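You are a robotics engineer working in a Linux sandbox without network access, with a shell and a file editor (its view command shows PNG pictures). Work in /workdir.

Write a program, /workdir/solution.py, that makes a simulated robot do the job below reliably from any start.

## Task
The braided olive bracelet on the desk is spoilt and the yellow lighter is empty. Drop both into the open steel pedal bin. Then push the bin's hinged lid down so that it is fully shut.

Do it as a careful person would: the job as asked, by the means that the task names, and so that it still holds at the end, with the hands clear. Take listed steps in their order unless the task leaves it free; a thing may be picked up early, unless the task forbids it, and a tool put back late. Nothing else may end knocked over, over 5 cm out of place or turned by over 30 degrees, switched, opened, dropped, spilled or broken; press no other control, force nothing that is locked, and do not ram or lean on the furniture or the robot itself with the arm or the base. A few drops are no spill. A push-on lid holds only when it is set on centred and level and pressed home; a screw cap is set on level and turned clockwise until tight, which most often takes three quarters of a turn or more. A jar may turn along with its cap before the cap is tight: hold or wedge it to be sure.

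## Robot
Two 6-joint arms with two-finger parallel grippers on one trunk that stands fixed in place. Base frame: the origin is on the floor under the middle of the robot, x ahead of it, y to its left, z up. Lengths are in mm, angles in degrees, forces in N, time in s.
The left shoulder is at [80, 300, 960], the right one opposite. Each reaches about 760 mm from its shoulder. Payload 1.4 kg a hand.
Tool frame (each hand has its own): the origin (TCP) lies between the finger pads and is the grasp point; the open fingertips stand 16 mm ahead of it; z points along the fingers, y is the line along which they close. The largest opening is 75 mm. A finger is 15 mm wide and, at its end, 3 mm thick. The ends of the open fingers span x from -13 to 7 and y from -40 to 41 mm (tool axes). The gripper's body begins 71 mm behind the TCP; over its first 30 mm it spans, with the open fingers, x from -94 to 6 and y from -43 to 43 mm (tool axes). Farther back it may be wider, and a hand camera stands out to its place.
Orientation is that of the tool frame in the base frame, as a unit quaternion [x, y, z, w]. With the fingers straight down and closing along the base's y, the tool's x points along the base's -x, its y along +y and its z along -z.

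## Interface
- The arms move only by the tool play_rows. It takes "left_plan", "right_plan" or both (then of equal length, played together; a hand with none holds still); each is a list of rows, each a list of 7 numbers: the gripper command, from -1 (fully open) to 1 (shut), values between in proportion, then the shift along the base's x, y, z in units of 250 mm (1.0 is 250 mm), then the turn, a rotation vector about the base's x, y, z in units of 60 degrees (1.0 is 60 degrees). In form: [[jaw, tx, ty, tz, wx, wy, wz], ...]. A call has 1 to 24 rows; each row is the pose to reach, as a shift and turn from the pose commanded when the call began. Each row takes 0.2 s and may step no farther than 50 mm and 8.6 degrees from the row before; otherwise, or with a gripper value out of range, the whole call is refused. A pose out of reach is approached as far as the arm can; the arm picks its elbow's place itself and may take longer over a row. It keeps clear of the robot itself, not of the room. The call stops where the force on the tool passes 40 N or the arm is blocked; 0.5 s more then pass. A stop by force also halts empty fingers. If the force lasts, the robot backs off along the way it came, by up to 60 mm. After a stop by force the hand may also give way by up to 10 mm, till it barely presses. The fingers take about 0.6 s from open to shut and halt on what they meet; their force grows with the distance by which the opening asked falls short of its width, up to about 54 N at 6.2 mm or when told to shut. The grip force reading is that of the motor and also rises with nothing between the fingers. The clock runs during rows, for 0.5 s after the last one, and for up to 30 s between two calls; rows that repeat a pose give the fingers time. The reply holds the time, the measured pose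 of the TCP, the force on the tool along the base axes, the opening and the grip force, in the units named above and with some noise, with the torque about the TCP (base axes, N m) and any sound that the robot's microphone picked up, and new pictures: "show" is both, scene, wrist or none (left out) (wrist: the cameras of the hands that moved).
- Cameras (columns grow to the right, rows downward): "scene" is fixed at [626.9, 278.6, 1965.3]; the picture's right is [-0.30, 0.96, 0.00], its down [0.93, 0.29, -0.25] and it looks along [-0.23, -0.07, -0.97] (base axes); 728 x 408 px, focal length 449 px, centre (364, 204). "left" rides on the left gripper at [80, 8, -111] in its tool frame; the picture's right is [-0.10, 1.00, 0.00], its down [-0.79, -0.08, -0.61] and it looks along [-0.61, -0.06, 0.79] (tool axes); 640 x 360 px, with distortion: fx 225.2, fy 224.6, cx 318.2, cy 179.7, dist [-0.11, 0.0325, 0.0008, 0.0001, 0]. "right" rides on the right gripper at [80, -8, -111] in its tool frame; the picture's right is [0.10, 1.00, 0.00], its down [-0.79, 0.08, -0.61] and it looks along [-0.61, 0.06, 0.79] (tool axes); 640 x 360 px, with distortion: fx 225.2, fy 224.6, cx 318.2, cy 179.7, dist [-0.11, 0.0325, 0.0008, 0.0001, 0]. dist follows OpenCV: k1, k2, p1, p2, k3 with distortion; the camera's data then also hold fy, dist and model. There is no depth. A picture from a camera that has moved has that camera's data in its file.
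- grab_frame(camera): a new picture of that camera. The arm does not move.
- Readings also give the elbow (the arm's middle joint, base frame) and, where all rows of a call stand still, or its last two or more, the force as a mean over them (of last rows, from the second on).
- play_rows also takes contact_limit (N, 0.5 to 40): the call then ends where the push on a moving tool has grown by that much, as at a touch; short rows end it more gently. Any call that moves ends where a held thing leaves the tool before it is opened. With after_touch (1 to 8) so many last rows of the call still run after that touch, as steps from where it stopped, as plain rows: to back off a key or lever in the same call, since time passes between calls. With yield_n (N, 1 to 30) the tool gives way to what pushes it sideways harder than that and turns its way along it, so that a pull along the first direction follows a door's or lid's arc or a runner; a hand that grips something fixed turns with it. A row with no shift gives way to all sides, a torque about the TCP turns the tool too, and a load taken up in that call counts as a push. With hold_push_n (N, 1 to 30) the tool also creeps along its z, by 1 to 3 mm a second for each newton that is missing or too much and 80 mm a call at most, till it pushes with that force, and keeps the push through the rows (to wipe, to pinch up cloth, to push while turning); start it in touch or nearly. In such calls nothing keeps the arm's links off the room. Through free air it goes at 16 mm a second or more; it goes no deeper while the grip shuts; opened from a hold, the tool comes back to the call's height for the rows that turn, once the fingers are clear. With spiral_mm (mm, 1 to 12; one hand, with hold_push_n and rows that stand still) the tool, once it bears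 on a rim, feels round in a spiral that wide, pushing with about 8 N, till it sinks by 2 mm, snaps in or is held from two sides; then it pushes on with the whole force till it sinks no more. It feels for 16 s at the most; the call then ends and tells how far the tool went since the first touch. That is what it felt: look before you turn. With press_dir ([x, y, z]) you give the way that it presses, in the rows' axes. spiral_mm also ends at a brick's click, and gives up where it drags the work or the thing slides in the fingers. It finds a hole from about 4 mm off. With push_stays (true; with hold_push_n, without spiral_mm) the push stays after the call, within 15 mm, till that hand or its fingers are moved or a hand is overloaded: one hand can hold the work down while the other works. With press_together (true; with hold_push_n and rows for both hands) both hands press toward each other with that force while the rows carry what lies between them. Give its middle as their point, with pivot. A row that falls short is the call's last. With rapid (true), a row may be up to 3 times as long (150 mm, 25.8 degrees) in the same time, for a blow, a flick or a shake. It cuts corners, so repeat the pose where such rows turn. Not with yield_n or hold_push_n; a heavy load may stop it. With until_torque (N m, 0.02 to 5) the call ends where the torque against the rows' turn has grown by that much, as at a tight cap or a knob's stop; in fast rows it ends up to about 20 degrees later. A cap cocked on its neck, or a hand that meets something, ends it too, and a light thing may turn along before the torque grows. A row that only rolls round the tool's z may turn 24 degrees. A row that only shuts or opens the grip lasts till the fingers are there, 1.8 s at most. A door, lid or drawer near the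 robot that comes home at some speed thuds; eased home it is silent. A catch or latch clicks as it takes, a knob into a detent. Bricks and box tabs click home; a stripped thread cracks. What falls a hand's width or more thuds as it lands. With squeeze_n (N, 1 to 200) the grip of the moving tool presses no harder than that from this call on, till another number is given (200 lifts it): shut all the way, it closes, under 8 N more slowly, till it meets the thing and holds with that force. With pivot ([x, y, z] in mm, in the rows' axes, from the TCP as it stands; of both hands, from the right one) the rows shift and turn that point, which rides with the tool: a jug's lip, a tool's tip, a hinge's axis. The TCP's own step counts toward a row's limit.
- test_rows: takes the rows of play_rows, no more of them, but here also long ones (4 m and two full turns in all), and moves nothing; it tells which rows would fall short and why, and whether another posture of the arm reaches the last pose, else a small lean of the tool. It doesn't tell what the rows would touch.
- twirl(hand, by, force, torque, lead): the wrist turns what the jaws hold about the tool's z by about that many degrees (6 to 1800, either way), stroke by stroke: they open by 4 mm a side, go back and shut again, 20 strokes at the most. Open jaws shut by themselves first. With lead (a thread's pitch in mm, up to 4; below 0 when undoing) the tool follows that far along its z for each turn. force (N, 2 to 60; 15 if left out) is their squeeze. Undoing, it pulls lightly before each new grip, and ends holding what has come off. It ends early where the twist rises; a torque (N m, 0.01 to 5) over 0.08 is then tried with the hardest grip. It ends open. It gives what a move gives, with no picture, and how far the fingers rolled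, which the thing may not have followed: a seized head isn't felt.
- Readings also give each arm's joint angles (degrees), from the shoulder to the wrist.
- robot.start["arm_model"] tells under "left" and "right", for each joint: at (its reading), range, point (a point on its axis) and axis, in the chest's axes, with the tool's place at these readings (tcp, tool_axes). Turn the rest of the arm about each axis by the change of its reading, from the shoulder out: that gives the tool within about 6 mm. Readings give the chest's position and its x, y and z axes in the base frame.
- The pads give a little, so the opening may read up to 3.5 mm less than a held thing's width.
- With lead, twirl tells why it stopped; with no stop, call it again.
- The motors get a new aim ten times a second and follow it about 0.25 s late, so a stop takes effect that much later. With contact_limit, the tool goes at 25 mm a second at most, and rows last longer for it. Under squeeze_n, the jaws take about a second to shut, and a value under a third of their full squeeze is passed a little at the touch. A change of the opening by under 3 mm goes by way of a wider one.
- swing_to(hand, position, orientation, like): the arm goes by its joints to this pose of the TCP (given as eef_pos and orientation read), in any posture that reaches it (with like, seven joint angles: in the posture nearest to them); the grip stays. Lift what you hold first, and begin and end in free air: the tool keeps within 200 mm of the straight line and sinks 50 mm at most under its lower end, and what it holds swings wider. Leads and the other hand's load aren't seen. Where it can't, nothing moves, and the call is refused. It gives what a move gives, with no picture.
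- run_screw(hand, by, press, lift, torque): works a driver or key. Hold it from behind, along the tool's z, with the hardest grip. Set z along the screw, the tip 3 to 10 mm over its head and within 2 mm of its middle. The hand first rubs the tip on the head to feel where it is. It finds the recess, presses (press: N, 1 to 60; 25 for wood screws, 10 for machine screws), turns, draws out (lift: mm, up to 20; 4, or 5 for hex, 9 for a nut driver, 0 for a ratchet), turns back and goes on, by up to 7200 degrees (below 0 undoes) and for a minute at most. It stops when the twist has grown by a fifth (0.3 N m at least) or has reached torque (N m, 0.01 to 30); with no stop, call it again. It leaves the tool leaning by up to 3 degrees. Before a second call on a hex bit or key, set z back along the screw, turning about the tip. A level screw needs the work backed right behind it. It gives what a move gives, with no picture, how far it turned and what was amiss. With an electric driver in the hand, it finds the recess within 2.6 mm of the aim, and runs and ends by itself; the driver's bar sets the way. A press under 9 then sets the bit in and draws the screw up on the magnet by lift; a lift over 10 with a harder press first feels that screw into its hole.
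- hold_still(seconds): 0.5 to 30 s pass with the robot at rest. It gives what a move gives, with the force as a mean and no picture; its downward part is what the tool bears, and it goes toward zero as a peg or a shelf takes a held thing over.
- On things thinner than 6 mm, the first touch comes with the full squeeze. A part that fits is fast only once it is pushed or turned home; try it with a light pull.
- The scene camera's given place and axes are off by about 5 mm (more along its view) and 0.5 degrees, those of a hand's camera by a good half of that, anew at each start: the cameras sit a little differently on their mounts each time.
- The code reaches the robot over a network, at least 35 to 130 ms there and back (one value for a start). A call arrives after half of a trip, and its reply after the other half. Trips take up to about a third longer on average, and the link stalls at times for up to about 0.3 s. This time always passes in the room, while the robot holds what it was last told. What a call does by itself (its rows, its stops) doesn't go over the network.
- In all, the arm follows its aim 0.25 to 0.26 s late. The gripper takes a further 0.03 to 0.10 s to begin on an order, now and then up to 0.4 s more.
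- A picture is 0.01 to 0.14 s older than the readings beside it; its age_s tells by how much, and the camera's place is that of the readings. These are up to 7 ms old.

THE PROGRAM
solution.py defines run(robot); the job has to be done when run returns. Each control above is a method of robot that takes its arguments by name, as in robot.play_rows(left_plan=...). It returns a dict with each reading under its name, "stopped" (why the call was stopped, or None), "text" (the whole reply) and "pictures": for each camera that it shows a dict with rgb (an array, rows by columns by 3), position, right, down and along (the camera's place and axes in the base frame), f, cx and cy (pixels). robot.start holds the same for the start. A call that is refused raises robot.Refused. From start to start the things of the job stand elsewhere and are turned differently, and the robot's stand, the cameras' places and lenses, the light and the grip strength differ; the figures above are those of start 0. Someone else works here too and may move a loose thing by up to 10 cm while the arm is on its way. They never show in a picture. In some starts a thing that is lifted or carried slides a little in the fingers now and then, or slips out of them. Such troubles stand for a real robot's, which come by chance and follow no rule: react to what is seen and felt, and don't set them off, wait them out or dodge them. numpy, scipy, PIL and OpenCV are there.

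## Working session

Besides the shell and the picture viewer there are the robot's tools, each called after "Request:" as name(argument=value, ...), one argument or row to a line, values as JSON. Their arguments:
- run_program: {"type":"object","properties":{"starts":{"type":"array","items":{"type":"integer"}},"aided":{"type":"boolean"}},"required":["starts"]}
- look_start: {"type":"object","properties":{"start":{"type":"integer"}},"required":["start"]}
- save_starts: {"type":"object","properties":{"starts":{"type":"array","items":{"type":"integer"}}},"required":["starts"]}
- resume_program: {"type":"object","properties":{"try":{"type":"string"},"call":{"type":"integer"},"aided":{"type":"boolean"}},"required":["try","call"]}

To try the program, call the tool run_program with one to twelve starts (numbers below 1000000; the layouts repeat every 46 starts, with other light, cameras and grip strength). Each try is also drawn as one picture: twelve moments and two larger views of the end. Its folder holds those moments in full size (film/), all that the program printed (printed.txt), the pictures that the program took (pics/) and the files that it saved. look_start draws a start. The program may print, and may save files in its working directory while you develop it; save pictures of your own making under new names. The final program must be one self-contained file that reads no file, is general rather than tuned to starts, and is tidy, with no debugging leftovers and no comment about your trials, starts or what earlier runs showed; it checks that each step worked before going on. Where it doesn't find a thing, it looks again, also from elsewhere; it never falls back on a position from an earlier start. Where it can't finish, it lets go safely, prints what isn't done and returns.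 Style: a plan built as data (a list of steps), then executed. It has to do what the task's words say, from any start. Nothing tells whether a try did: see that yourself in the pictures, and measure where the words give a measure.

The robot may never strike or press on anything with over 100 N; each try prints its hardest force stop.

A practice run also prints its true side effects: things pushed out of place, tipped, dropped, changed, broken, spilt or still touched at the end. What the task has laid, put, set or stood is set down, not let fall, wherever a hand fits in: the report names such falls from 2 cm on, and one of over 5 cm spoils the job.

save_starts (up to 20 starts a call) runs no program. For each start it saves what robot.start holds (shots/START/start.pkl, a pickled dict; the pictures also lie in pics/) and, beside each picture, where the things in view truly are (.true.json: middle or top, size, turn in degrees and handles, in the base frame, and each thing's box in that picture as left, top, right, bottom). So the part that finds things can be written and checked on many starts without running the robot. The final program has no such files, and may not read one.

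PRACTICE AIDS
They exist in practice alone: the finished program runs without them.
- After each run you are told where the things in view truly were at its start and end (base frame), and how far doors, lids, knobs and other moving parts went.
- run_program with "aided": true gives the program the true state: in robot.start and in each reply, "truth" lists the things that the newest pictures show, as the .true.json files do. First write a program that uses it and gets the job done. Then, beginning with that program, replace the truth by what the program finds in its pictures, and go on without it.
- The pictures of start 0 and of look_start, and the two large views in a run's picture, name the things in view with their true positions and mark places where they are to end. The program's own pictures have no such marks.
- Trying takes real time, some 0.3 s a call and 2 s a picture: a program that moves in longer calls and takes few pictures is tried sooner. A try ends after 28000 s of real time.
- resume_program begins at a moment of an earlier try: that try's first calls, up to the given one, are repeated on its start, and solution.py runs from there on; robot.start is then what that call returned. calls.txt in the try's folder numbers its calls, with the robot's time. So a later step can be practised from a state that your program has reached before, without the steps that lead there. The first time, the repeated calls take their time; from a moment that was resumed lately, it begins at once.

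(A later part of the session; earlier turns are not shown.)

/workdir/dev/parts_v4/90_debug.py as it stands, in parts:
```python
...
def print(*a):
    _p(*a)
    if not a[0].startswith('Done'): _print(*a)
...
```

View /workdir/view/two.png

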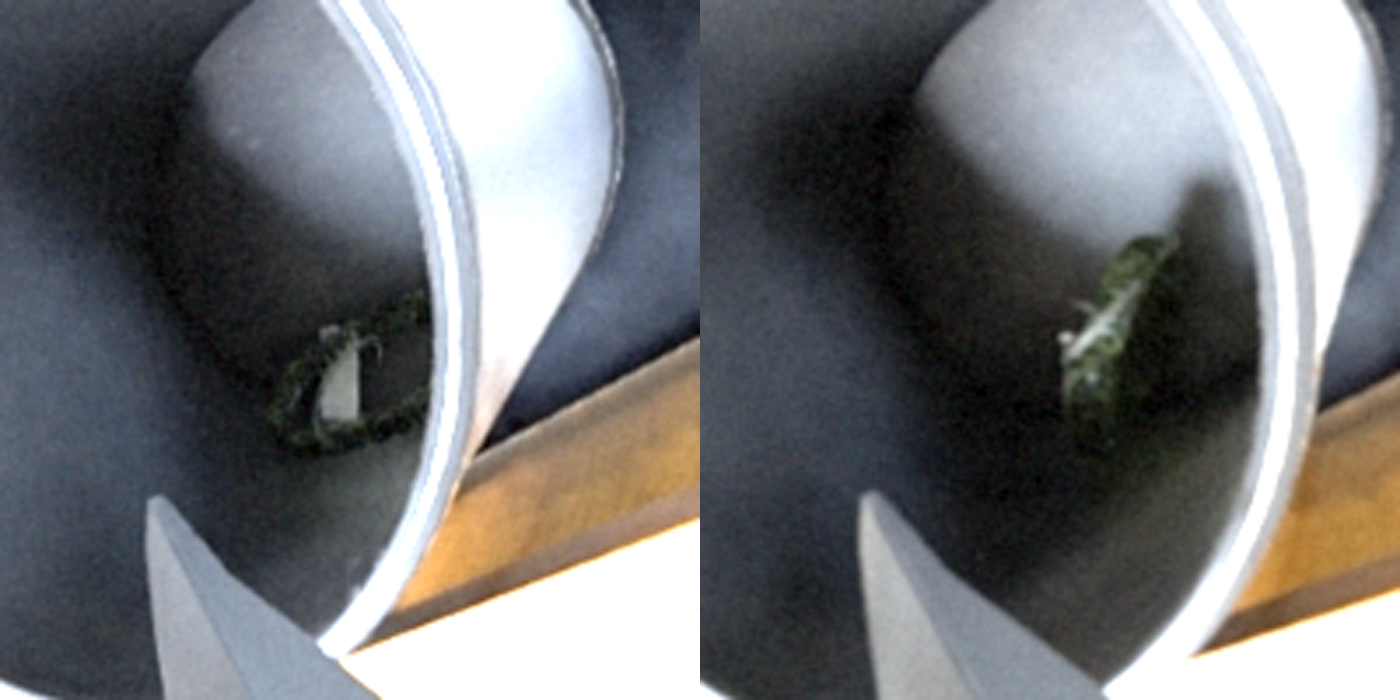

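```bash
cd /workdir; python3 - <<'EOF'
import cv2, glob, os, numpy as np
s='562913'
ps = sorted(glob.glob(f'/workdir/runs/019_start{s}/pics/*.png'))
ps = [p for p in ps if 33<int(os.path.basename(p)[:3])<114]
tiles=[]
for p in ps:
    im = cv2.resize(cv2.imread(p),(480,270))
    cv2.putText(im, os.path.basename(p),(4,18),0,0.6,(0,0,255),2)
    tiles.append(im)
while len(tiles)%4: tiles.append(0*tiles[0])
cv2.imwrite(f'/workdir/view/s{s}.png', np.vstack([np.hstack(tiles[i:i+4]) for i in range(0,len(tiles),4)]))
EOF
sed -n 25,100p runs/019_start562913/calls.txt | tr '\n' ';'
```

```text
25 38.8 s play_rows;26 40.1 s play_rows;27 40.2 s grab_frame;28 41.3 s grab_frame;29 46.9 s play_rows;30 47.0 s grab_frame;31 49.9 s play_rows;32 49.9 s grab_frame;33 51.5 s play_rows;34 52.6 s play_rows;35 53.8 s play_rows;36 54.9 s play_rows;37 56.1 s play_rows;38 57.4 s play_rows;39 58.8 s play_rows;40 60.5 s play_rows;41 62.1 s play_rows;42 62.1 s grab_frame;43 65.5 s play_rows;44 65.5 s grab_frame;45 65.6 s grab_frame;46 70.6 s play_rows;47 70.6 s grab_frame;48 74.1 s play_rows;49 74.1 s grab_frame;50 75.5 s play_rows;51 76.7 s play_rows;52 77.8 s play_rows;53 79.0 s play_rows;54 80.3 s play_rows;55 81.9 s play_rows;56 83.5 s play_rows;57 83.5 s grab_frame;58 85.0 s play_rows;59 85.0 s grab_frame;60 88.6 s play_rows;61 88.7 s grab_frame;62 88.7 s grab_frame;63 93.2 s play_rows;64 94.0 s play_rows;65 94.0 s grab_frame;66 97.1 s play_rows;67 97.2 s grab_frame;68 98.7 s play_rows;69 99.8 s play_rows;70 101.0 s play_rows;71 102.1 s play_rows;72 103.7 s play_rows;73 105.2 s play_rows;74 106.8 s play_rows;75 106.8 s grab_frame;76 108.2 s play_rows;77 108.3 s grab_frame;78 113.2 s play_rows;79 113.2 s grab_frame;80 117.6 s play_rows;81 117.6 s grab_frame;82 120.4 s play_rows;83 121.2 s play_rows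;84 121.2 s grab_frame;85 122.7 s play_rows;86 123.9 s play_rows;87 125.0 s play_rows;88 126.2 s play_rows;89 127.8 s play_rows;90 129.9 s play_rows;91 131.6 s play_rows;92 131.6 s grab_frame;93 139.0 s play_rows;94 139.0 s grab_frame;95 140.7 s play_rows;96 140.7 s grab_frame;97 146.0 s play_rows;98 146.0 s grab_frame;99 147.0 s grab_frame;100 150.0 s play_rows;
```

View /workdir/view/s562913.png

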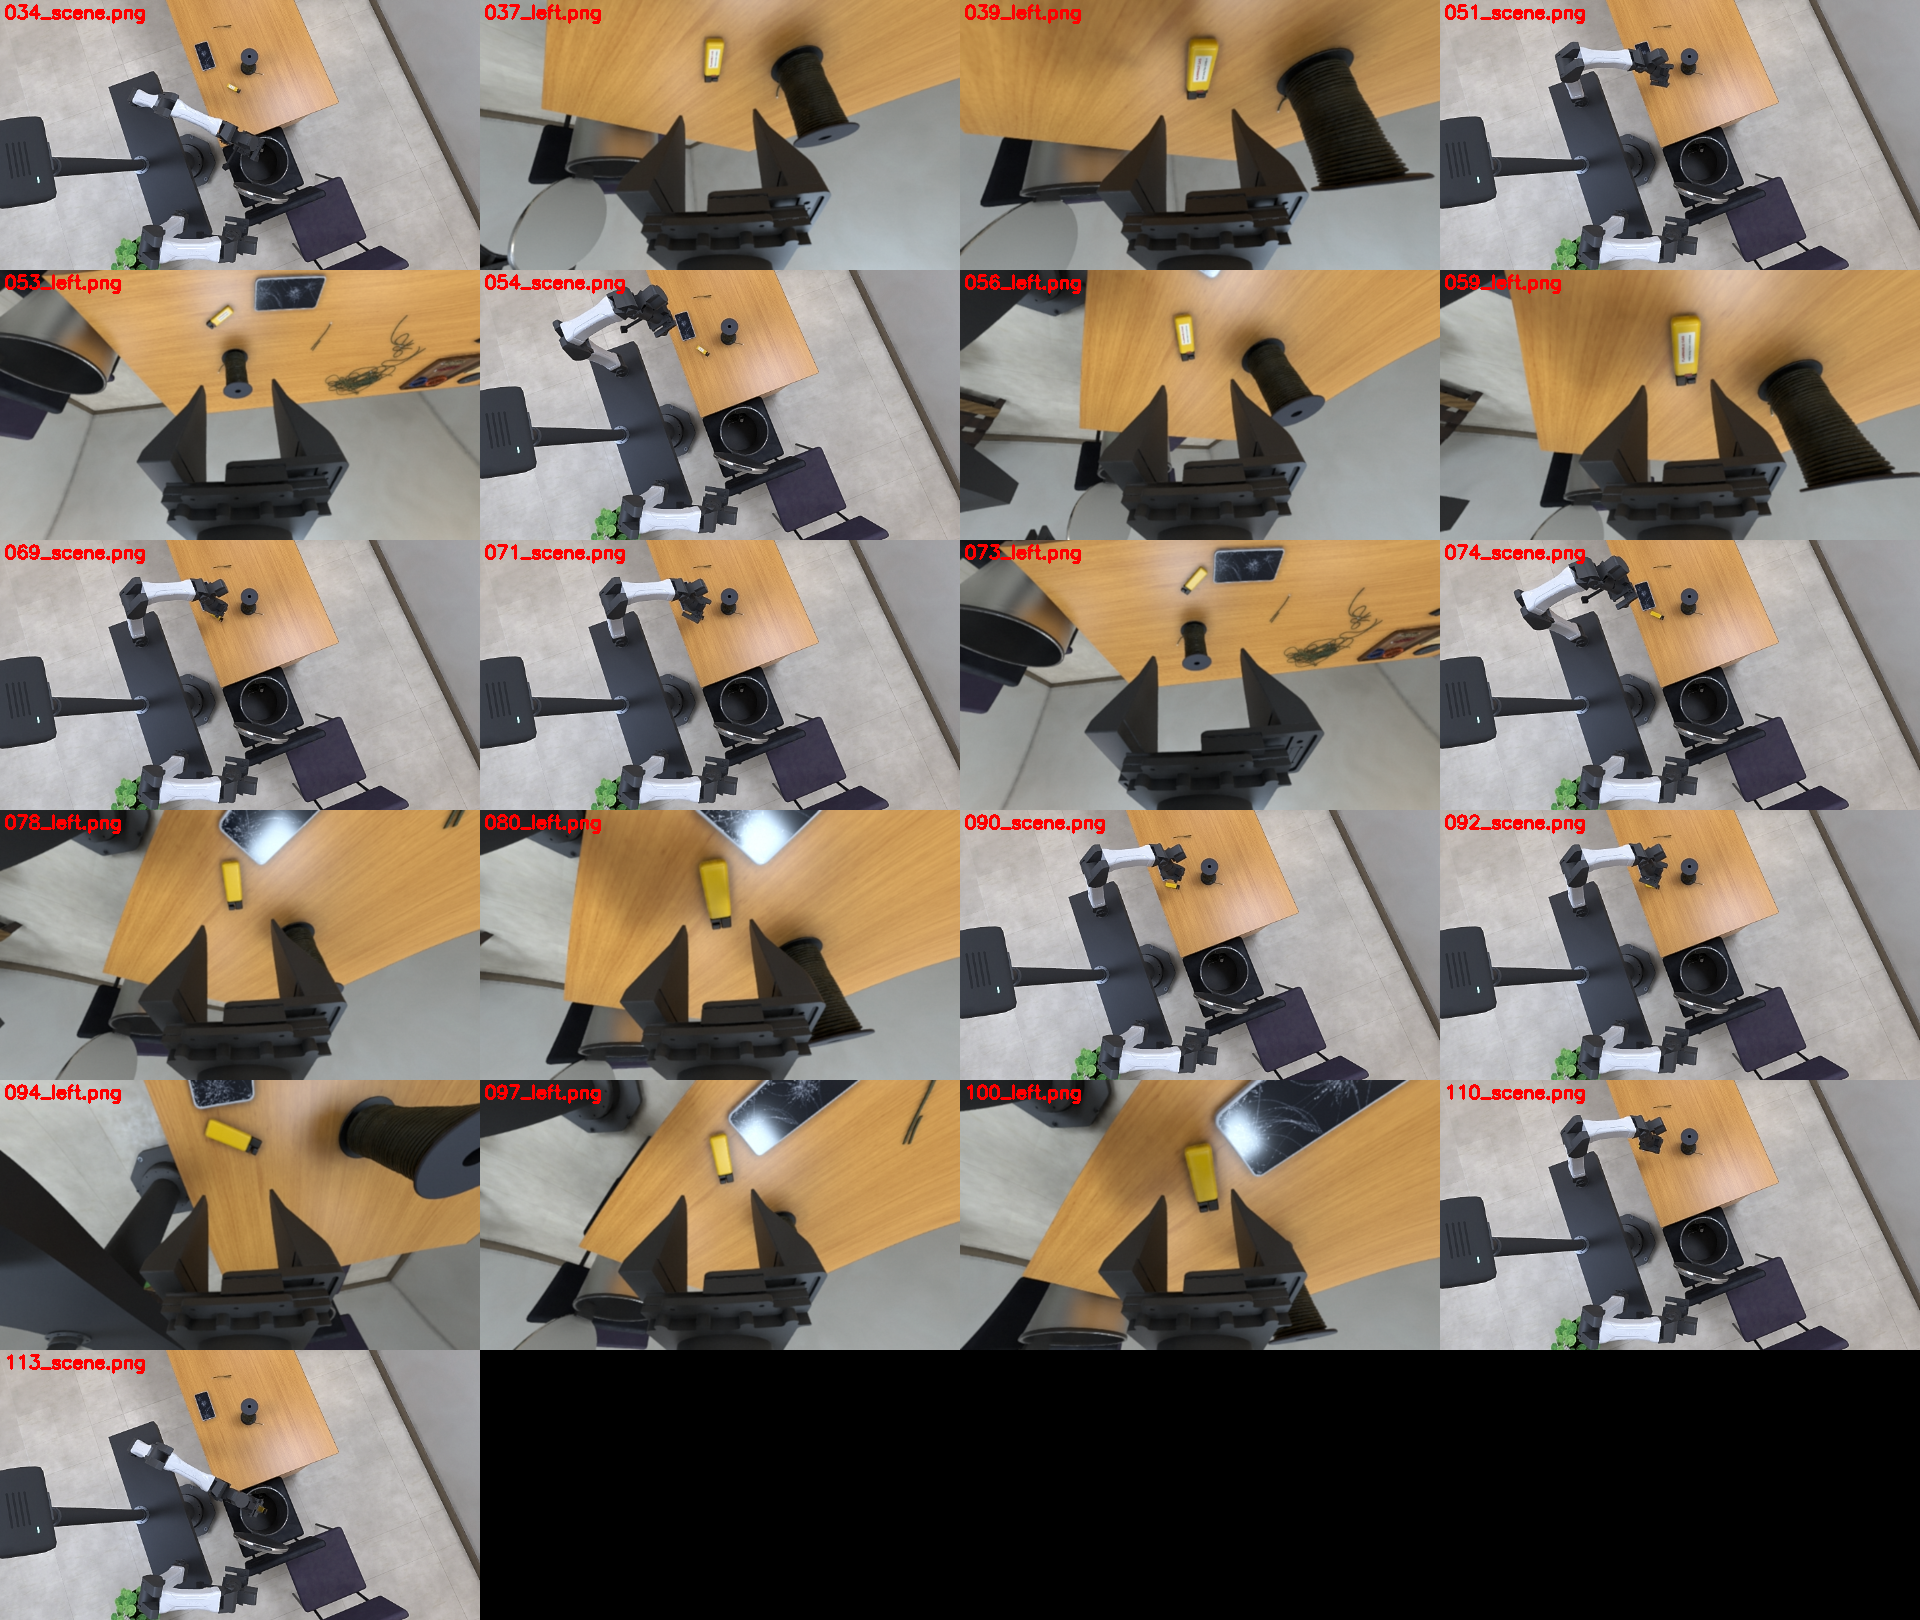

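```bash
cd /workdir/dev; cat build.sh; cat parts/90_debug.py; cat sl.py summ.py | head -80; cp ../solution.py ../dev/final_019.py; md5sum ../solution.py ../runs/019_start562913/solution.py
```

```text
cd /workdir/dev; if [ "$1" = final ]; then cat parts/[1-5]*.py > ../solution.py; else cat parts/*.py > ../solution.py; fi; python3 -c "import ast;ast.parse(open('/workdir/solution.py').read())"


import pickle, time
_run, _search, _print, _f = run, search, print, None
def _p(*a):
    global _f
    _f = _f or open('dbg.txt', 'w'); _print(*a, file=_f, flush=True)
def print(*a):
    _p(*a)
    if not a[0].startswith('Done'): _print(*a)
class _Spy:
    def __init__(s, r): s._r = r; s.start = r.start; s.Refused = r.Refused; s.log = [('start', {}, r.start)]; s.n = 0
    def __getattr__(s, name):
        def call(**k):
            import sys
            r = getattr(s._r, name)(**k); s.log.append((name, k, r)); s.n += 1
            f = sys._getframe(1); names = []
            while f is not None:
                if f.f_code.co_name not in ('play', 'follow', '<module>', 'run', 'call'): names.append(f.f_code.co_name)
                if f.f_code.co_name == 'run': break
                f = f.f_back
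            if name == 'play_rows':
                h = 'left' if 'left_plan' in k else 'right'
                _p('  #%d t=%.0f %s n=%d %s %s gap %.1f F%s %s %s' % (s.n, r['time_s'], h[0], len(k[h + '_plan']), '<'.join(names[:3]), np.round(r[h + '_eef_pos']).astype(int).tolist(), r[h + '_finger_gap'], np.round(r[h + '_contact_force']).astype(int).tolist(), (r['stopped'] or '')[:110], [str(x)[:60] + ':' + str(v)[:80] for x, v in r.items() if x == 'heard' or 'reach' in x]))
            else: _p('  #%d %s %s %s' % (s.n, name, k, '<'.join(names[:3])))
            return r
        return call
def search(view, pattern, centre, half, yaw=None, allowed=None, rises=(0,)):
    import dataclasses
    f = _search(view, dataclasses.replace(pattern, enough=-1), centre, half, yaw, allowed, rises)
    _p('     see', pattern.rate.__name__[5:], 'S' if view.free.shape[1] > 700 else 'w', f.place.round().tolist(), round(f.yaw), '%.2f' % f.score)
    return f if f.score >= pattern.enough else None
_cg = Job.choose_grasp
def _choose(self, *a):
    g = _cg(self, *a); q = self.body.arms[g.hand].inverse(g.down, g.frame)
    _p('     grasp', g.hand, g.down.round().tolist(), 'az %d lean %d cant %d skew %d gap %d' % (bearing(g.frame[:, 1]) - 90, np.degrees(np.arcsin(-g.frame[2, 0])), np.degrees(np.arcsin(g.frame[2, 1])), g.skew, g.gap), q.round().tolist(), 'room %d' % self.body.room(g.hand, q, DESK_Z - 25, gap=g.gap, touching=True))
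    return g
Job.choose_grasp = _choose
_td = Body.touch_down
def _touch(self, hand, place, frame):
    r = _td(self, hand, place, frame); _p('     touch', 'T', (self.pose(hand)[0] - place).round().tolist(), 'Fz', self.reading[hand + '_contact_force'][2]); return r
Body.touch_down = _touch
_lg = Job.let_go
def _let_go(self, gap):
    h = self.holding.hand; f = self.body.pose(h)[1]
    _p('     letgo', 'held' if self.body.gap(h) > 2 else 'SLIPPED', self.load_place(h).round().tolist(), 'off %d lean %d yz %.2f' % (self.off_bin(self.load_place(h)), np.degrees(np.arccos(-f[2, 2])), f[2, 1])); _lg(self, gap)
Job.let_go = _let_go
_mf = Job.misfit
def _mis(self, *a):
    r = _mf(self, *a); _p('     mis %d/%d' % (r[1], norm(r[0]))); return r
Job.misfit = _mis
_cp = Job.choose_push
def _push(self, arc):
    h, p, f = _cp(self, arc); q = self.body.arms[h].inverse(p, f)
    _p('     push', h, 'elbow', q[[0, -1], 2].round().tolist(), 'lean', np.degrees(np.arccos(-f[[0, -1], 2, 2])).round().tolist()); return h, p, f
Job.choose_push = _push
def run(robot):
    spy = _Spy(robot); t = time.process_time()
    try: _run(spy)
    finally:
        pickle.dump(spy.log, open('log.pkl', 'wb')); _p('cpu %.0f' % (time.process_time() - t))
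import sys,pickle,re,glob,numpy as np
from scipy.spatial.transform import Rotation as R
rows=[]
for d in sorted(glob.glob('/workdir/runs/'+sys.argv[1])):
    log=pickle.load(open(d+'/log.pkl','rb')); L=open(d+'/dbg.txt').read().split('\n'); cur=None
    for j,l in enumerate(L):
        if 'see lighter w' in l: cur='li'
        if 'see bracelet w' in l: cur='br'
        m=re.match(r"  #(\d+) t=\d+ (\w) n=\d set_fingers<pick_up",l)
        if not m or cur!='li' or 'gap 7' in l: continue
        i=int(m[1]); h={'l':'left','r':'right'}[m[2]]
        def rel(i):
            r=log[i][2]; t=[x for x in r.get('truth',[]) if x['name']=='yellow lighter']
            if not t: return None
            p=np.array(r[h+'_eef_pos']); F=R.from_quat(r[h+'_orientation']).as_matrix()
            az=np.degrees(np.arctan2(F[1,1],F[0,1]))-90; f=np.array([np.cos(np.radians(az)),np.sin(np.radians(az)),0]); s=np.cross([0,0,1],f)
            c=np.array(t[0]['centre'])-p-F@[0,0,10]
            return c@f,c@s,(t[0]['yaw']-az+90)%180-90,np.degrees(np.arcsin(-F[2,0])),np.degrees(np.arcsin(F[2,1])),p@f,p[2],t[0].get('tilt'),r[h+'_contact_force']@f
        a,b=rel(max(k for k in range(i) if 'left_eef_pos' in log[k][2])),rel(i)
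        if a and b and a[3]>20: rows.append((abs(a[2]),'%s lean %3d cant %3d skew %4d  before %4d %4d after %4d %4d skew %3d tilt %2d | tcp moved %3d dz %3d Ff %3d gap %.1f'%(d[-12:],a[3],a[4],a[2],a[0],a[1],b[0],b[1],b[2],b[7],b[5]-a[5],b[6]-a[6],a[8],log[i][2][h+'_finger_gap'])))
for _,r in sorted(rows): print(r)
import sys,glob,re
for run in sorted(glob.glob('/workdir/runs/'+sys.argv[1])):
    print('==',run.split('/')[-1]); out=[]
    for l in open(run+'/dbg.txt'):
        l=l.strip()
        if l.startswith('#'):
            if 'stopped' in l or 'reach' in l: out.append('\n  '+l[:170]+'\n  ')
            elif 'look_from' in l and 'grab' in l: out.append('LOOK')
            elif 'set_fingers<pick_up' in l: out.append('GAP'+re.findall(r'gap (\S+)',l)[0])
            elif 'shake' in l: out.append('shake')
            if 'thud' in l: out.append('THUD')
            last=l
        elif l.startswith('see'):
            m=re.match(r'see (\S+) (\S) \[(.*?), (.*?), .*\] (\S+) (\S+)',l); n=m[1]
            n={'bracelet':'br','lighter':'li','bracelet_in_bin':'brIN','lighter_in_bin':'liIN','spool':'sp'}.get(n,n)
            p=(float(m[3]),float(m[4])); sc=float(m[6])
            if n in ('bin','sp'):
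                old=globals().get('o_'+n+run)
                if sc>(0.4 if n=='bin' else 0.25):
                    globals()['o_'+n+run]=p
                    if old and abs(old[0]-p[0])+abs(old[1]-p[1])<8: continue
                elif n=='sp' and sc<0.15: continue
            z=float(re.search(r', (\S+)\]',l)[1])-{'br':762,'li':757}.get(n,0)
            out.append('%s.%s(%d,%d%s)%s'%(m[2],n,*p,',%+d'%z if m[2]=='w' and n in('br','li') else '',m[6]))
        elif l.startswith('grasp'):
            m=re.search(r'grasp (\w).*lean (\S+) cant (\S+) skew (\S+).*room (\S+)',l); out.append('G%s[l%s c%s s%s r%s]'%m.groups())
        elif l.startswith('mis'): out.append('m'+l[4:])
        elif l.startswith('Done'): out.append('\n  ')
        elif l.startswith('touch'):
            m=re.match(r'touch (\w).*, (\S+)\] Fz (\S+)',l); out.append('<dz%d F%d>'%(float(m[2]),float(m[3])))
        else: out.append('<'+l.replace('.0','')+'>')
    print(re.sub(r'\n\s*\n','\n','  '+' '.join(out)))
9ce3e29247032899abaff7e899d275a4  ../solution.py
9ce3e29247032899abaff7e899d275a4  ../runs/019_start562913/solution.py
```

```bash
cd /workdir/dev; bash build.sh
```

```text
(no output)
```

Request:
run_program(
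  starts=[562913],
  aided=true,
)

```text
start 562913: the program ran to its end; ended at 104 s after 64 calls; force stops 0; side effects: none; picture: runs/020_start562913/film.png
truly, at the start (base frame, mm): olive bracelet with the bare white core middle [544.0, 347.0, 760.0], turned -90.0 degrees; pedal bin middle [530.0, -200.0, 652.0], turned 145.0 degrees; yellow lighter middle [526.0, 230.0, 756.0], turned 130.0 degrees; pedal bin lid middle [446.0, -320.0, 954.0], turned to 93.3 degrees (shut 0.0, open 94.0); cracked phone middle [441.0, 465.0, 754.0], turned -92.0 degrees; bracelet tail middle [503.0, 465.0, 752.0]; cord offcut middle [587.0, 597.0, 752.0]; cord offcut middle [624.0, 593.0, 752.0]; olive spool middle [647.0, 317.0, 818.0], turned -90.0 degrees; loose spool end middle [678.0, 267.0, 755.0]
truly, at the end (base frame, mm): pedal bin middle [530.0, -200.0, 652.0], turned 145.0 degrees; yellow lighter middle [539.0, -162.0, 521.0], turned 147.0 degrees; pedal bin lid middle [531.0, -199.0, 843.0], turned to -0.0 degrees (shut 0.0, open 94.0); cracked phone middle [441.0, 465.0, 754.0], turned -92.0 degrees; olive spool middle [647.0, 317.0, 818.0], turned -90.0 degrees; loose spool end middle [678.0, 267.0, 755.0]
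truly, parts that move: pedal bin lid turns from 0 (shut) to 94 (open) degrees: 93.3 at the start, -0 to 94 on the way, -0 at the end; pedal turns from 0 (shut) to 6 (open) degrees: -0 at the start, -0 to -0 on the way, -0 at the end; lighter button slides from 0 (shut) to 4 (open) mm: -0 at the start, -0 to -0 on the way, -0 at the end
```

```bash
cd /workdir; cut -c1-200 runs/020_start562913/dbg.txt | sed -n 1,110p; cat runs/020_start562913/printed.txt
```

```text
  #1 grab_frame {'camera': 'scene'} view<find_bin
     see bin S [524.0, -194.0, 825.0] 0 1.01
  #2 grab_frame {'camera': 'scene'} view<find_bin
     see bin S [525.0, -195.0, 825.0] 0 1.02
Done: find the open bin.
  #3 grab_frame {'camera': 'scene'} view<survey<views
     see bin S [525.0, -195.0, 825.0] 0 1.01
     see spool S [642.0, 319.0, 886.0] 0 0.64
     see bracelet S [537.0, 349.0, 762.0] 86 0.86
     grasp left [492.0, 339.0, 766.0] az -261 lean -6 cant 0 skew 0 gap 43 [13.0, 49.0, 72.0, 59.0, -6.0, -85.0] room 57
  #4 t=5 r n=6 travel<rest<take_turn [259, -414, 956] gap 75.0 F[1, 0, -3]  []
  #5 t=9 l n=17 travel<hover<come_over [490, 348, 893] gap 43.0 F[1, 0, 0]  []
  #6 grab_frame {'camera': 'left'} view<come_over<pick_up
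     see bracelet w [537.0, 341.0, 746.0] 77 0.98
     grasp left [492.0, 325.0, 766.0] az -257 lean -12 cant 0 skew 0 gap 43 [14.0, 49.0, 75.0, 56.0, -12.0, -89.0] room 61
  #7 t=12 l n=4 move<settle<close_in [495, 327, 819] gap 43.0 F[0, 1, 2]  []
  #8 grab_frame {'camera': 'left'} view<close_in<pick_up
     see bracelet w [539.0, 342.0, 746.0] 83 0.99
     mis 0/5
  #9 t=13 l n=3 move<touch_down<_touch [495, 321, 806] gap 43.0 F[-2, 0, 0]  []
  #10 t=14 l n=3 move<touch_down<_touch [497, 321, 793] gap 43.0 F[-2, 0, 1]  []
  #11 t=16 l n=3 move<touch_down<_touch [499, 321, 784] gap 43.0 F[0, 0, 3]  []
  #12 t=17 l n=3 move<touch_down<_touch [496, 320, 770] gap 43.0 F[0, 0, 1]  []
  #13 t=18 l n=3 move<touch_down<_touch [496, 321, 767] gap 43.0 F[-3, 0, 6]  []
     touch T [-0.0, -1.0, 1.0] Fz 5.5
     mis 0/0
  #14 t=20 l n=2 set_fingers<pick_up<throw_away [496, 320, 766] gap 6.0 F[0, 0, 3]  []
  #15 t=22 l n=6 move<withdraw<pick_up [489, 320, 802] gap 6.2 F[-1, -1, -3]  []
  #16 t=23 l n=4 move<withdraw<pick_up [491, 340, 891] gap 6.2 F[-3, -1, -3]  []
  #17 grab_frame {'camera': 'scene'} view<survey<carry_to_bin
     see bin S [525.0, -195.0, 825.0] 0 1.01
     see spool S [642.0, 319.0, 886.0] 0 0.64
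  #18 t=32 l n=20 travel<carry_to_bin<drop [489, -158, 922] gap 6.4 F[-9, 7, -2]  []
  #19 t=32 l n=1 move<settle<travel [491, -162, 914] gap 6.4 F[1, -1, 0]  []
  #20 grab_frame {'camera': 'scene'} view<survey<carry_to_bin
     see bin S [524.0, -194.0, 825.0] 0 0.97
     see spool S [642.0, 319.0, 886.0] 0 0.64
     letgo held [533.0, -184.0, 931.0] off 13 lean 40 yz -0.65
  #21 t=34 l n=2 set_fingers<let_go<_let_go [491, -162, 915] gap 74.8 F[-4, 4, 0]  []
  #22 grab_frame {'camera': 'left'} view<see_fallen<drop
     see bracelet_in_bin w [498.0, -162.0, 515.0] 111 0.39
  #23 t=36 l n=5 shake<see_fallen<drop [492, -164, 918] gap 74.8 F[6, -5, 1]  []
  #24 t=37 l n=2 set_fingers<see_fallen<drop [492, -164, 917] gap 0.0 F[2, -1, 1]  []
  #25 t=38 l n=2 set_fingers<see_fallen<drop [492, -164, 917] gap 74.8 F[2, 0, 0]  []
  #26 grab_frame {'camera': 'scene'} view<survey<views
     see bin S [524.0, -194.0, 825.0] 0 0.95
     see spool S [642.0, 319.0, 886.0] 0 0.64
     see bracelet S [537.0, 261.0, 762.0] 57 0.06
Done: drop the olive bracelet into the bin.
  #27 grab_frame {'camera': 'scene'} view<survey<views
     see bin S [524.0, -194.0, 825.0] 0 0.95
     see spool S [642.0, 319.0, 886.0] 0 0.64
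     see lighter S [519.0, 237.0, 757.0] 129 0.91
     grasp left [512.0, 243.0, 764.0] az -36 lean 29 cant 0 skew 15 gap 62 [-4.0, 41.0, 90.0, 23.0, -15.0, 28.0] room 48
  #28 t=45 l n=14 travel<hover<come_over [477, 270, 882] gap 61.6 F[6, 0, 0]  []
  #29 grab_frame {'camera': 'left'} view<come_over<pick_up
     see lighter w [521.0, 221.0, 741.0] 134 1.52
     grasp left [514.0, 227.0, 764.0] az -36 lean 29 cant 0 skew 10 gap 59 [-6.0, 41.0, 89.0, 23.0, -14.0, 26.0] room 55
  #30 t=48 l n=4 move<settle<close_in [508, 228, 810] gap 59.6 F[-1, 2, 0]  []
  #31 t=48 l n=1 move<settle<close_in [513, 227, 805] gap 59.6 F[-8, 2, 2]  []
  #32 grab_frame {'camera': 'left'} view<close_in<pick_up
     see lighter w [519.0, 229.0, 749.0] 131 1.51
     mis 5/7
  #33 t=50 l n=3 move<touch_down<_touch [518, 232, 798] gap 59.6 F[-1, 0, 2]  []
  #34 t=51 l n=3 move<touch_down<_touch [512, 236, 786] gap 59.6 F[0, -1, 0]  []
  #35 t=52 l n=3 move<touch_down<_touch [513, 236, 774] gap 59.6 F[0, 0, 2]  []
  #36 t=53 l n=3 move<touch_down<_touch [513, 235, 762] gap 59.6 F[0, 0, 3]  []
  #37 t=54 l n=3 move<touch_down<_touch [512, 234, 762] gap 59.6 F[0, 1, 9]  []
     touch T [0.0, -1.0, -2.0] Fz 8.6
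     mis 0/0
  #38 t=56 l n=2 set_fingers<pick_up<throw_away [512, 229, 760] gap 23.4 F[-3, 0, 8]  []
  #39 t=58 l n=6 move<withdraw<pick_up [504, 234, 789] gap 23.4 F[0, 0, -2]  []
  #40 t=59 l n=5 move<withdraw<pick_up [476, 255, 888] gap 23.2 F[0, -1, -2]  []
  #41 grab_frame {'camera': 'scene'} view<survey<carry_to_bin
     see bin S [525.0, -195.0, 825.0] 0 1.01
     see spool S [642.0, 319.0, 886.0] 0 0.65
  #42 t=63 l n=16 travel<carry_to_bin<drop [513, -166, 917] gap 23.2 F[-1, 0, 0]  []
  #43 t=64 l n=1 move<settle<travel [514, -168, 908] gap 23.2 F[-6, 9, -1]  []
  #44 grab_frame {'camera': 'scene'} view<survey<carry_to_bin
     see bin S [524.0, -194.0, 825.0] 0 0.94
     see spool S [642.0, 319.0, 886.0] 0 0.64
     letgo held [524.0, -173.0, 901.0] off 21 lean 50 yz 0.39
  #45 t=65 l n=2 set_fingers<let_go<_let_go [515, -170, 911] gap 74.6 F[-3, 3, -1]  ['heard:thud']
  #46 grab_frame {'camera': 'scene'} view<survey<views
     see bin S [524.0, -194.0, 825.0] 0 0.85
     see spool S [642.0, 319.0, 886.0] 0 0.64
     see lighter S [588.0, -23.0, 757.0] 83 0.08
Done: drop the yellow lighter into the bin.
  #47 t=71 l n=17 travel<rest<clear_hands [293, 299, 956] gap 74.6 F[4, 0, 3]  []
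  #48 grab_frame {'camera': 'scene'} view<survey<views
     see bin S [525.0, -195.0, 825.0] 0 1.00
     see spool S [642.0, 319.0, 886.0] 0 0.64
     see bracelet S [364.0, 394.0, 762.0] 31 0.19
  #49 grab_frame {'camera': 'scene'} view<survey<views
     see bin S [525.0, -195.0, 825.0] 0 0.99
     see spool S [642.0, 319.0, 886.0] 0 0.64
     see lighter S [607.0, -23.0, 757.0] 91 0.10
Done: see that neither is left on the desk.
     push right elbow [81.0, 88.0] lean [65.0, 60.0]
  #50 t=75 r n=2 set_fingers<push_along<tip_lid [259, -414, 958] gap 0.0 F[0, 1, -2]  []
  #51 t=79 r n=18 travel<push_along<tip_lid [391, -389, 1029] gap 0.0 F[-2, 3, -3]  []
  #52 t=83 r n=20 push_along<tip_lid [517, -207, 993] gap 0.0 F[-6, -1, -1]  ['heard:thud']
  #53 t=84 r n=2 push_along<tip_lid [529, -190, 980] gap 0.0 F[-8, 1, -1]  []
  #54 t=88 r n=16 travel<rest<clear_hands [265, -413, 959] gap 0.0 F[0, 1, -1]  []
  #55 grab_frame {'camera': 'scene'} view<lid_stands_open<tip_lid
     see bin S [452.0, -318.0, 825.0] 0 0.25
Done: push the bin's lid over.
     push right elbow [67.0, 47.0] lean [35.0, 20.0]
  #56 t=90 r n=2 set_fingers<push_along<press_lid [265, -413, 959] gap 0.0 F[2, -1, 2]  []
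  #57 t=93 r n=12 travel<push_along<press_lid [493, -232, 1011] gap 0.0 F[-7, 0, -4]  []
```

```bash
cd /workdir; cat > solution.py <<'EOF'
import numpy as np
from scipy.spatial.transform import Rotation as R
def show(tag, r):
    F = R.from_quat(r['left_orientation']).as_matrix()
    print(tag, r['left_eef_pos'], 'gap', r['left_finger_gap'], 'F', r['left_contact_force'], 'grip', r['left_grip_force'], 'zaxis', F[:,2].round(2), 'y', F[:,1].round(2), r.get('heard'))
    for t in r.get('truth', []):
        if t['name'] == 'yellow lighter': print('   ', {k: v for k, v in t.items() if k in ('centre','yaw','tilt')})
def run(robot):
    show('at', robot.start)
    show('pic', robot.grab_frame(camera='left'))
    show('shut', robot.play_rows(left_plan=[[1,0,0,0,0,0,0]]*2, show='wrist'))
    show('still', robot.play_rows(left_plan=[[1,0,0,0,0,0,0]]*3, show='wrist'))
EOF
```

```text
(no output)
```

Request:
resume_program(
  try="019_start562913",
  call=37,
  aided=true,
)

```text
start 562913: the program crashed; ended at 56 s after 1 calls; force stops 0; side effects: none; picture: runs/021_start562913/film.png
truly, at the start (base frame, mm): olive bracelet with the bare white core middle [544.0, 347.0, 760.0], turned -90.0 degrees; pedal bin middle [530.0, -200.0, 652.0], turned 145.0 degrees; yellow lighter middle [526.0, 230.0, 756.0], turned 130.0 degrees; pedal bin lid middle [446.0, -320.0, 954.0], turned to 93.3 degrees (shut 0.0, open 94.0); cracked phone middle [441.0, 465.0, 754.0], turned -92.0 degrees; bracelet tail middle [503.0, 465.0, 752.0]; cord offcut middle [587.0, 597.0, 752.0]; cord offcut middle [624.0, 593.0, 752.0]; olive spool middle [647.0, 317.0, 818.0], turned -90.0 degrees; loose spool end middle [678.0, 267.0, 755.0]
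truly, at the end (base frame, mm): olive bracelet with the bare white core middle [550.0, -113.0, 554.0], turned 174.0 degrees; pedal bin middle [530.0, -200.0, 652.0], turned 145.0 degrees; yellow lighter middle [485.0, 291.0, 756.0], turned 124.0 degrees; pedal bin lid middle [445.0, -321.0, 954.0], turned to 94.0 degrees (shut 0.0, open 94.0); lighter button middle [510.0, 265.0, 755.0], slid to -0.0 (shut 0.0, open 4.0); olive spool middle [647.0, 317.0, 818.0], turned -90.0 degrees; loose spool end middle [678.0, 267.0, 755.0]; cracked phone middle [441.0, 465.0, 754.0], turned -92.0 degrees; pedal middle [616.0, -77.0, 519.0], turned to -0.0 degrees (shut 0.0, open 6.0)
truly, parts that move: pedal bin lid turns from 0 (shut) to 94 (open) degrees: 93.3 at the start, 93.3 to 94 on the way, 94 at the end; pedal turns from 0 (shut) to 6 (open) degrees: -0 at the start, -0 to -0 on the way, -0 at the end; lighter button slides from 0 (shut) to 4 (open) mm: -0 at the start, -0 to -0 on the way, -0 at the end
at [510.8, 234.2, 762.5] gap 59.6 F [-1.6, 0.2, 7.1] grip 0.3 zaxis [ 0.4  -0.3  -0.87] y [ 0.59  0.81 -0.  ] None
    {'centre': [485.0, 291.0, 756.0], 'yaw': 124.0, 'tilt': 0}
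Traceback (most recent call last):
  File "solution.py", line 10, in run
    show('pic', robot.grab_frame(camera='left'))
    ~~~~^^^^^^^^^^^^^^^^^^^^^^^^^^^^^^^^^^^^^^^^
  File "solution.py", line 4, in show
    F = R.from_quat(r['left_orientation']).as_matrix()
                    ~^^^^^^^^^^^^^^^^^^^^
KeyError: 'left_orientation'
```

```bash
cd /workdir; cat > solution.py <<'EOF'
import numpy as np
from scipy.spatial.transform import Rotation as R
def run(robot):
    r = robot.start
    F = R.from_quat(r['left_orientation']).as_matrix()
    print(r['left_eef_pos'], 'gap', r['left_finger_gap'], 'F', r['left_contact_force'], 'grip', r['left_grip_force'], 'zaxis', F[:,2].round(2), 'y', F[:,1].round(2), r.get('heard'))
    r2 = robot.grab_frame(camera='left')
    for t in r2.get('truth', []):
        if t['name'] == 'yellow lighter':
            print('   ', {k: v for k, v in t.items() if k in ('centre','yaw','tilt')}, 'in tool', ((np.array(t['centre'])-r['left_eef_pos'])@F).round())
EOF
```

```text
(no output)
```

Request:
resume_program(
  try="019_start562913",
  call=55,
  aided=true,
)

```text
start 562913: the program ran to its end; ended at 82 s after 1 calls; force stops 0; side effects: lighter is still touched; picture: runs/022_start562913/film.png
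truly, at the start (base frame, mm): olive bracelet with the bare white core middle [544.0, 347.0, 760.0], turned -90.0 degrees; pedal bin middle [530.0, -200.0, 652.0], turned 145.0 degrees; yellow lighter middle [526.0, 230.0, 756.0], turned 130.0 degrees; pedal bin lid middle [446.0, -320.0, 954.0], turned to 93.3 degrees (shut 0.0, open 94.0); cracked phone middle [441.0, 465.0, 754.0], turned -92.0 degrees; bracelet tail middle [503.0, 465.0, 752.0]; cord offcut middle [587.0, 597.0, 752.0]; cord offcut middle [624.0, 593.0, 752.0]; olive spool middle [647.0, 317.0, 818.0], turned -90.0 degrees; loose spool end middle [678.0, 267.0, 755.0]
truly, at the end (base frame, mm): olive bracelet with the bare white core middle [550.0, -113.0, 554.0], turned 174.0 degrees; pedal bin middle [530.0, -200.0, 652.0], turned 145.0 degrees; yellow lighter middle [472.0, 286.0, 782.0], turned 127.0 degrees; pedal bin lid middle [445.0, -321.0, 954.0], turned to 94.0 degrees (shut 0.0, open 94.0); lighter button middle [499.0, 261.0, 781.0], slid to -0.0 (shut 0.0, open 4.0); olive spool middle [647.0, 317.0, 818.0], turned -90.0 degrees; cracked phone middle [441.0, 465.0, 754.0], turned -92.0 degrees; loose spool end middle [678.0, 267.0, 755.0]
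truly, parts that move: pedal bin lid turns from 0 (shut) to 94 (open) degrees: 93.3 at the start, 93.3 to 94 on the way, 94 at the end; lighter button slides from 0 (shut) to 4 (open) mm: -0 at the start, -0 to -0 on the way, -0 at the end; pedal turns from 0 (shut) to 6 (open) degrees: -0 at the start, -0 to -0 on the way, -0 at the end
[470.6, 285.9, 790.6] gap 23.6 F [-0.7, -0.3, -2.3] grip 57.6 zaxis [ 0.17 -0.24 -0.96] y [ 0.75  0.66 -0.03] None
    {'centre': [472.0, 286.0, 782.0], 'yaw': 127.0, 'tilt': 1} in tool [2. 1. 8.]
```

Request:
resume_program(
  try="019_start562913",
  call=73,
  aided=true,
)

```text
start 562913: the program ran to its end; ended at 105 s after 1 calls; force stops 0; side effects: lighter is still touched; picture: runs/023_start562913/film.png
truly, at the start (base frame, mm): olive bracelet with the bare white core middle [544.0, 347.0, 760.0], turned -90.0 degrees; pedal bin middle [530.0, -200.0, 652.0], turned 145.0 degrees; yellow lighter middle [526.0, 230.0, 756.0], turned 130.0 degrees; pedal bin lid middle [446.0, -320.0, 954.0], turned to 93.3 degrees (shut 0.0, open 94.0); cracked phone middle [441.0, 465.0, 754.0], turned -92.0 degrees; bracelet tail middle [503.0, 465.0, 752.0]; cord offcut middle [587.0, 597.0, 752.0]; cord offcut middle [624.0, 593.0, 752.0]; olive spool middle [647.0, 317.0, 818.0], turned -90.0 degrees; loose spool end middle [678.0, 267.0, 755.0]
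truly, at the end (base frame, mm): olive bracelet with the bare white core middle [550.0, -113.0, 554.0], turned 174.0 degrees; pedal bin middle [530.0, -200.0, 652.0], turned 145.0 degrees; yellow lighter middle [464.0, 318.0, 781.0], turned 133.0 degrees; pedal bin lid middle [445.0, -321.0, 954.0], turned to 94.0 degrees (shut 0.0, open 94.0); lighter button middle [484.0, 287.0, 781.0], slid to -0.0 (shut 0.0, open 4.0); cracked phone middle [441.0, 465.0, 754.0], turned -92.0 degrees; olive spool middle [647.0, 317.0, 818.0], turned -90.0 degrees
truly, parts that move: pedal bin lid turns from 0 (shut) to 94 (open) degrees: 93.3 at the start, 93.3 to 94 on the way, 94 at the end; lighter button slides from 0 (shut) to 4 (open) mm: -0 at the start, -0 to -0 on the way, -0 at the end
[452.1, 326.8, 790.7] gap 23.6 F [0.7, -0.1, -1.7] grip 57.6 zaxis [ 0.13 -0.14 -0.98] y [ 0.68  0.73 -0.02] None
    {'centre': [464.0, 318.0, 781.0], 'yaw': 133.0, 'tilt': 179} in tool [-13.   2.  12.]
```

```bash
cd /workdir; bash dev/build.sh final; md5sum solution.py dev/final_019.py; ls runs | grep -E 'start(61816|954893|533084|226127|40317|91122|455710|439485|74248|253353|96119|578814)$'
```

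```text
9ce3e29247032899abaff7e899d275a4  solution.py
9ce3e29247032899abaff7e899d275a4  dev/final_019.py
```

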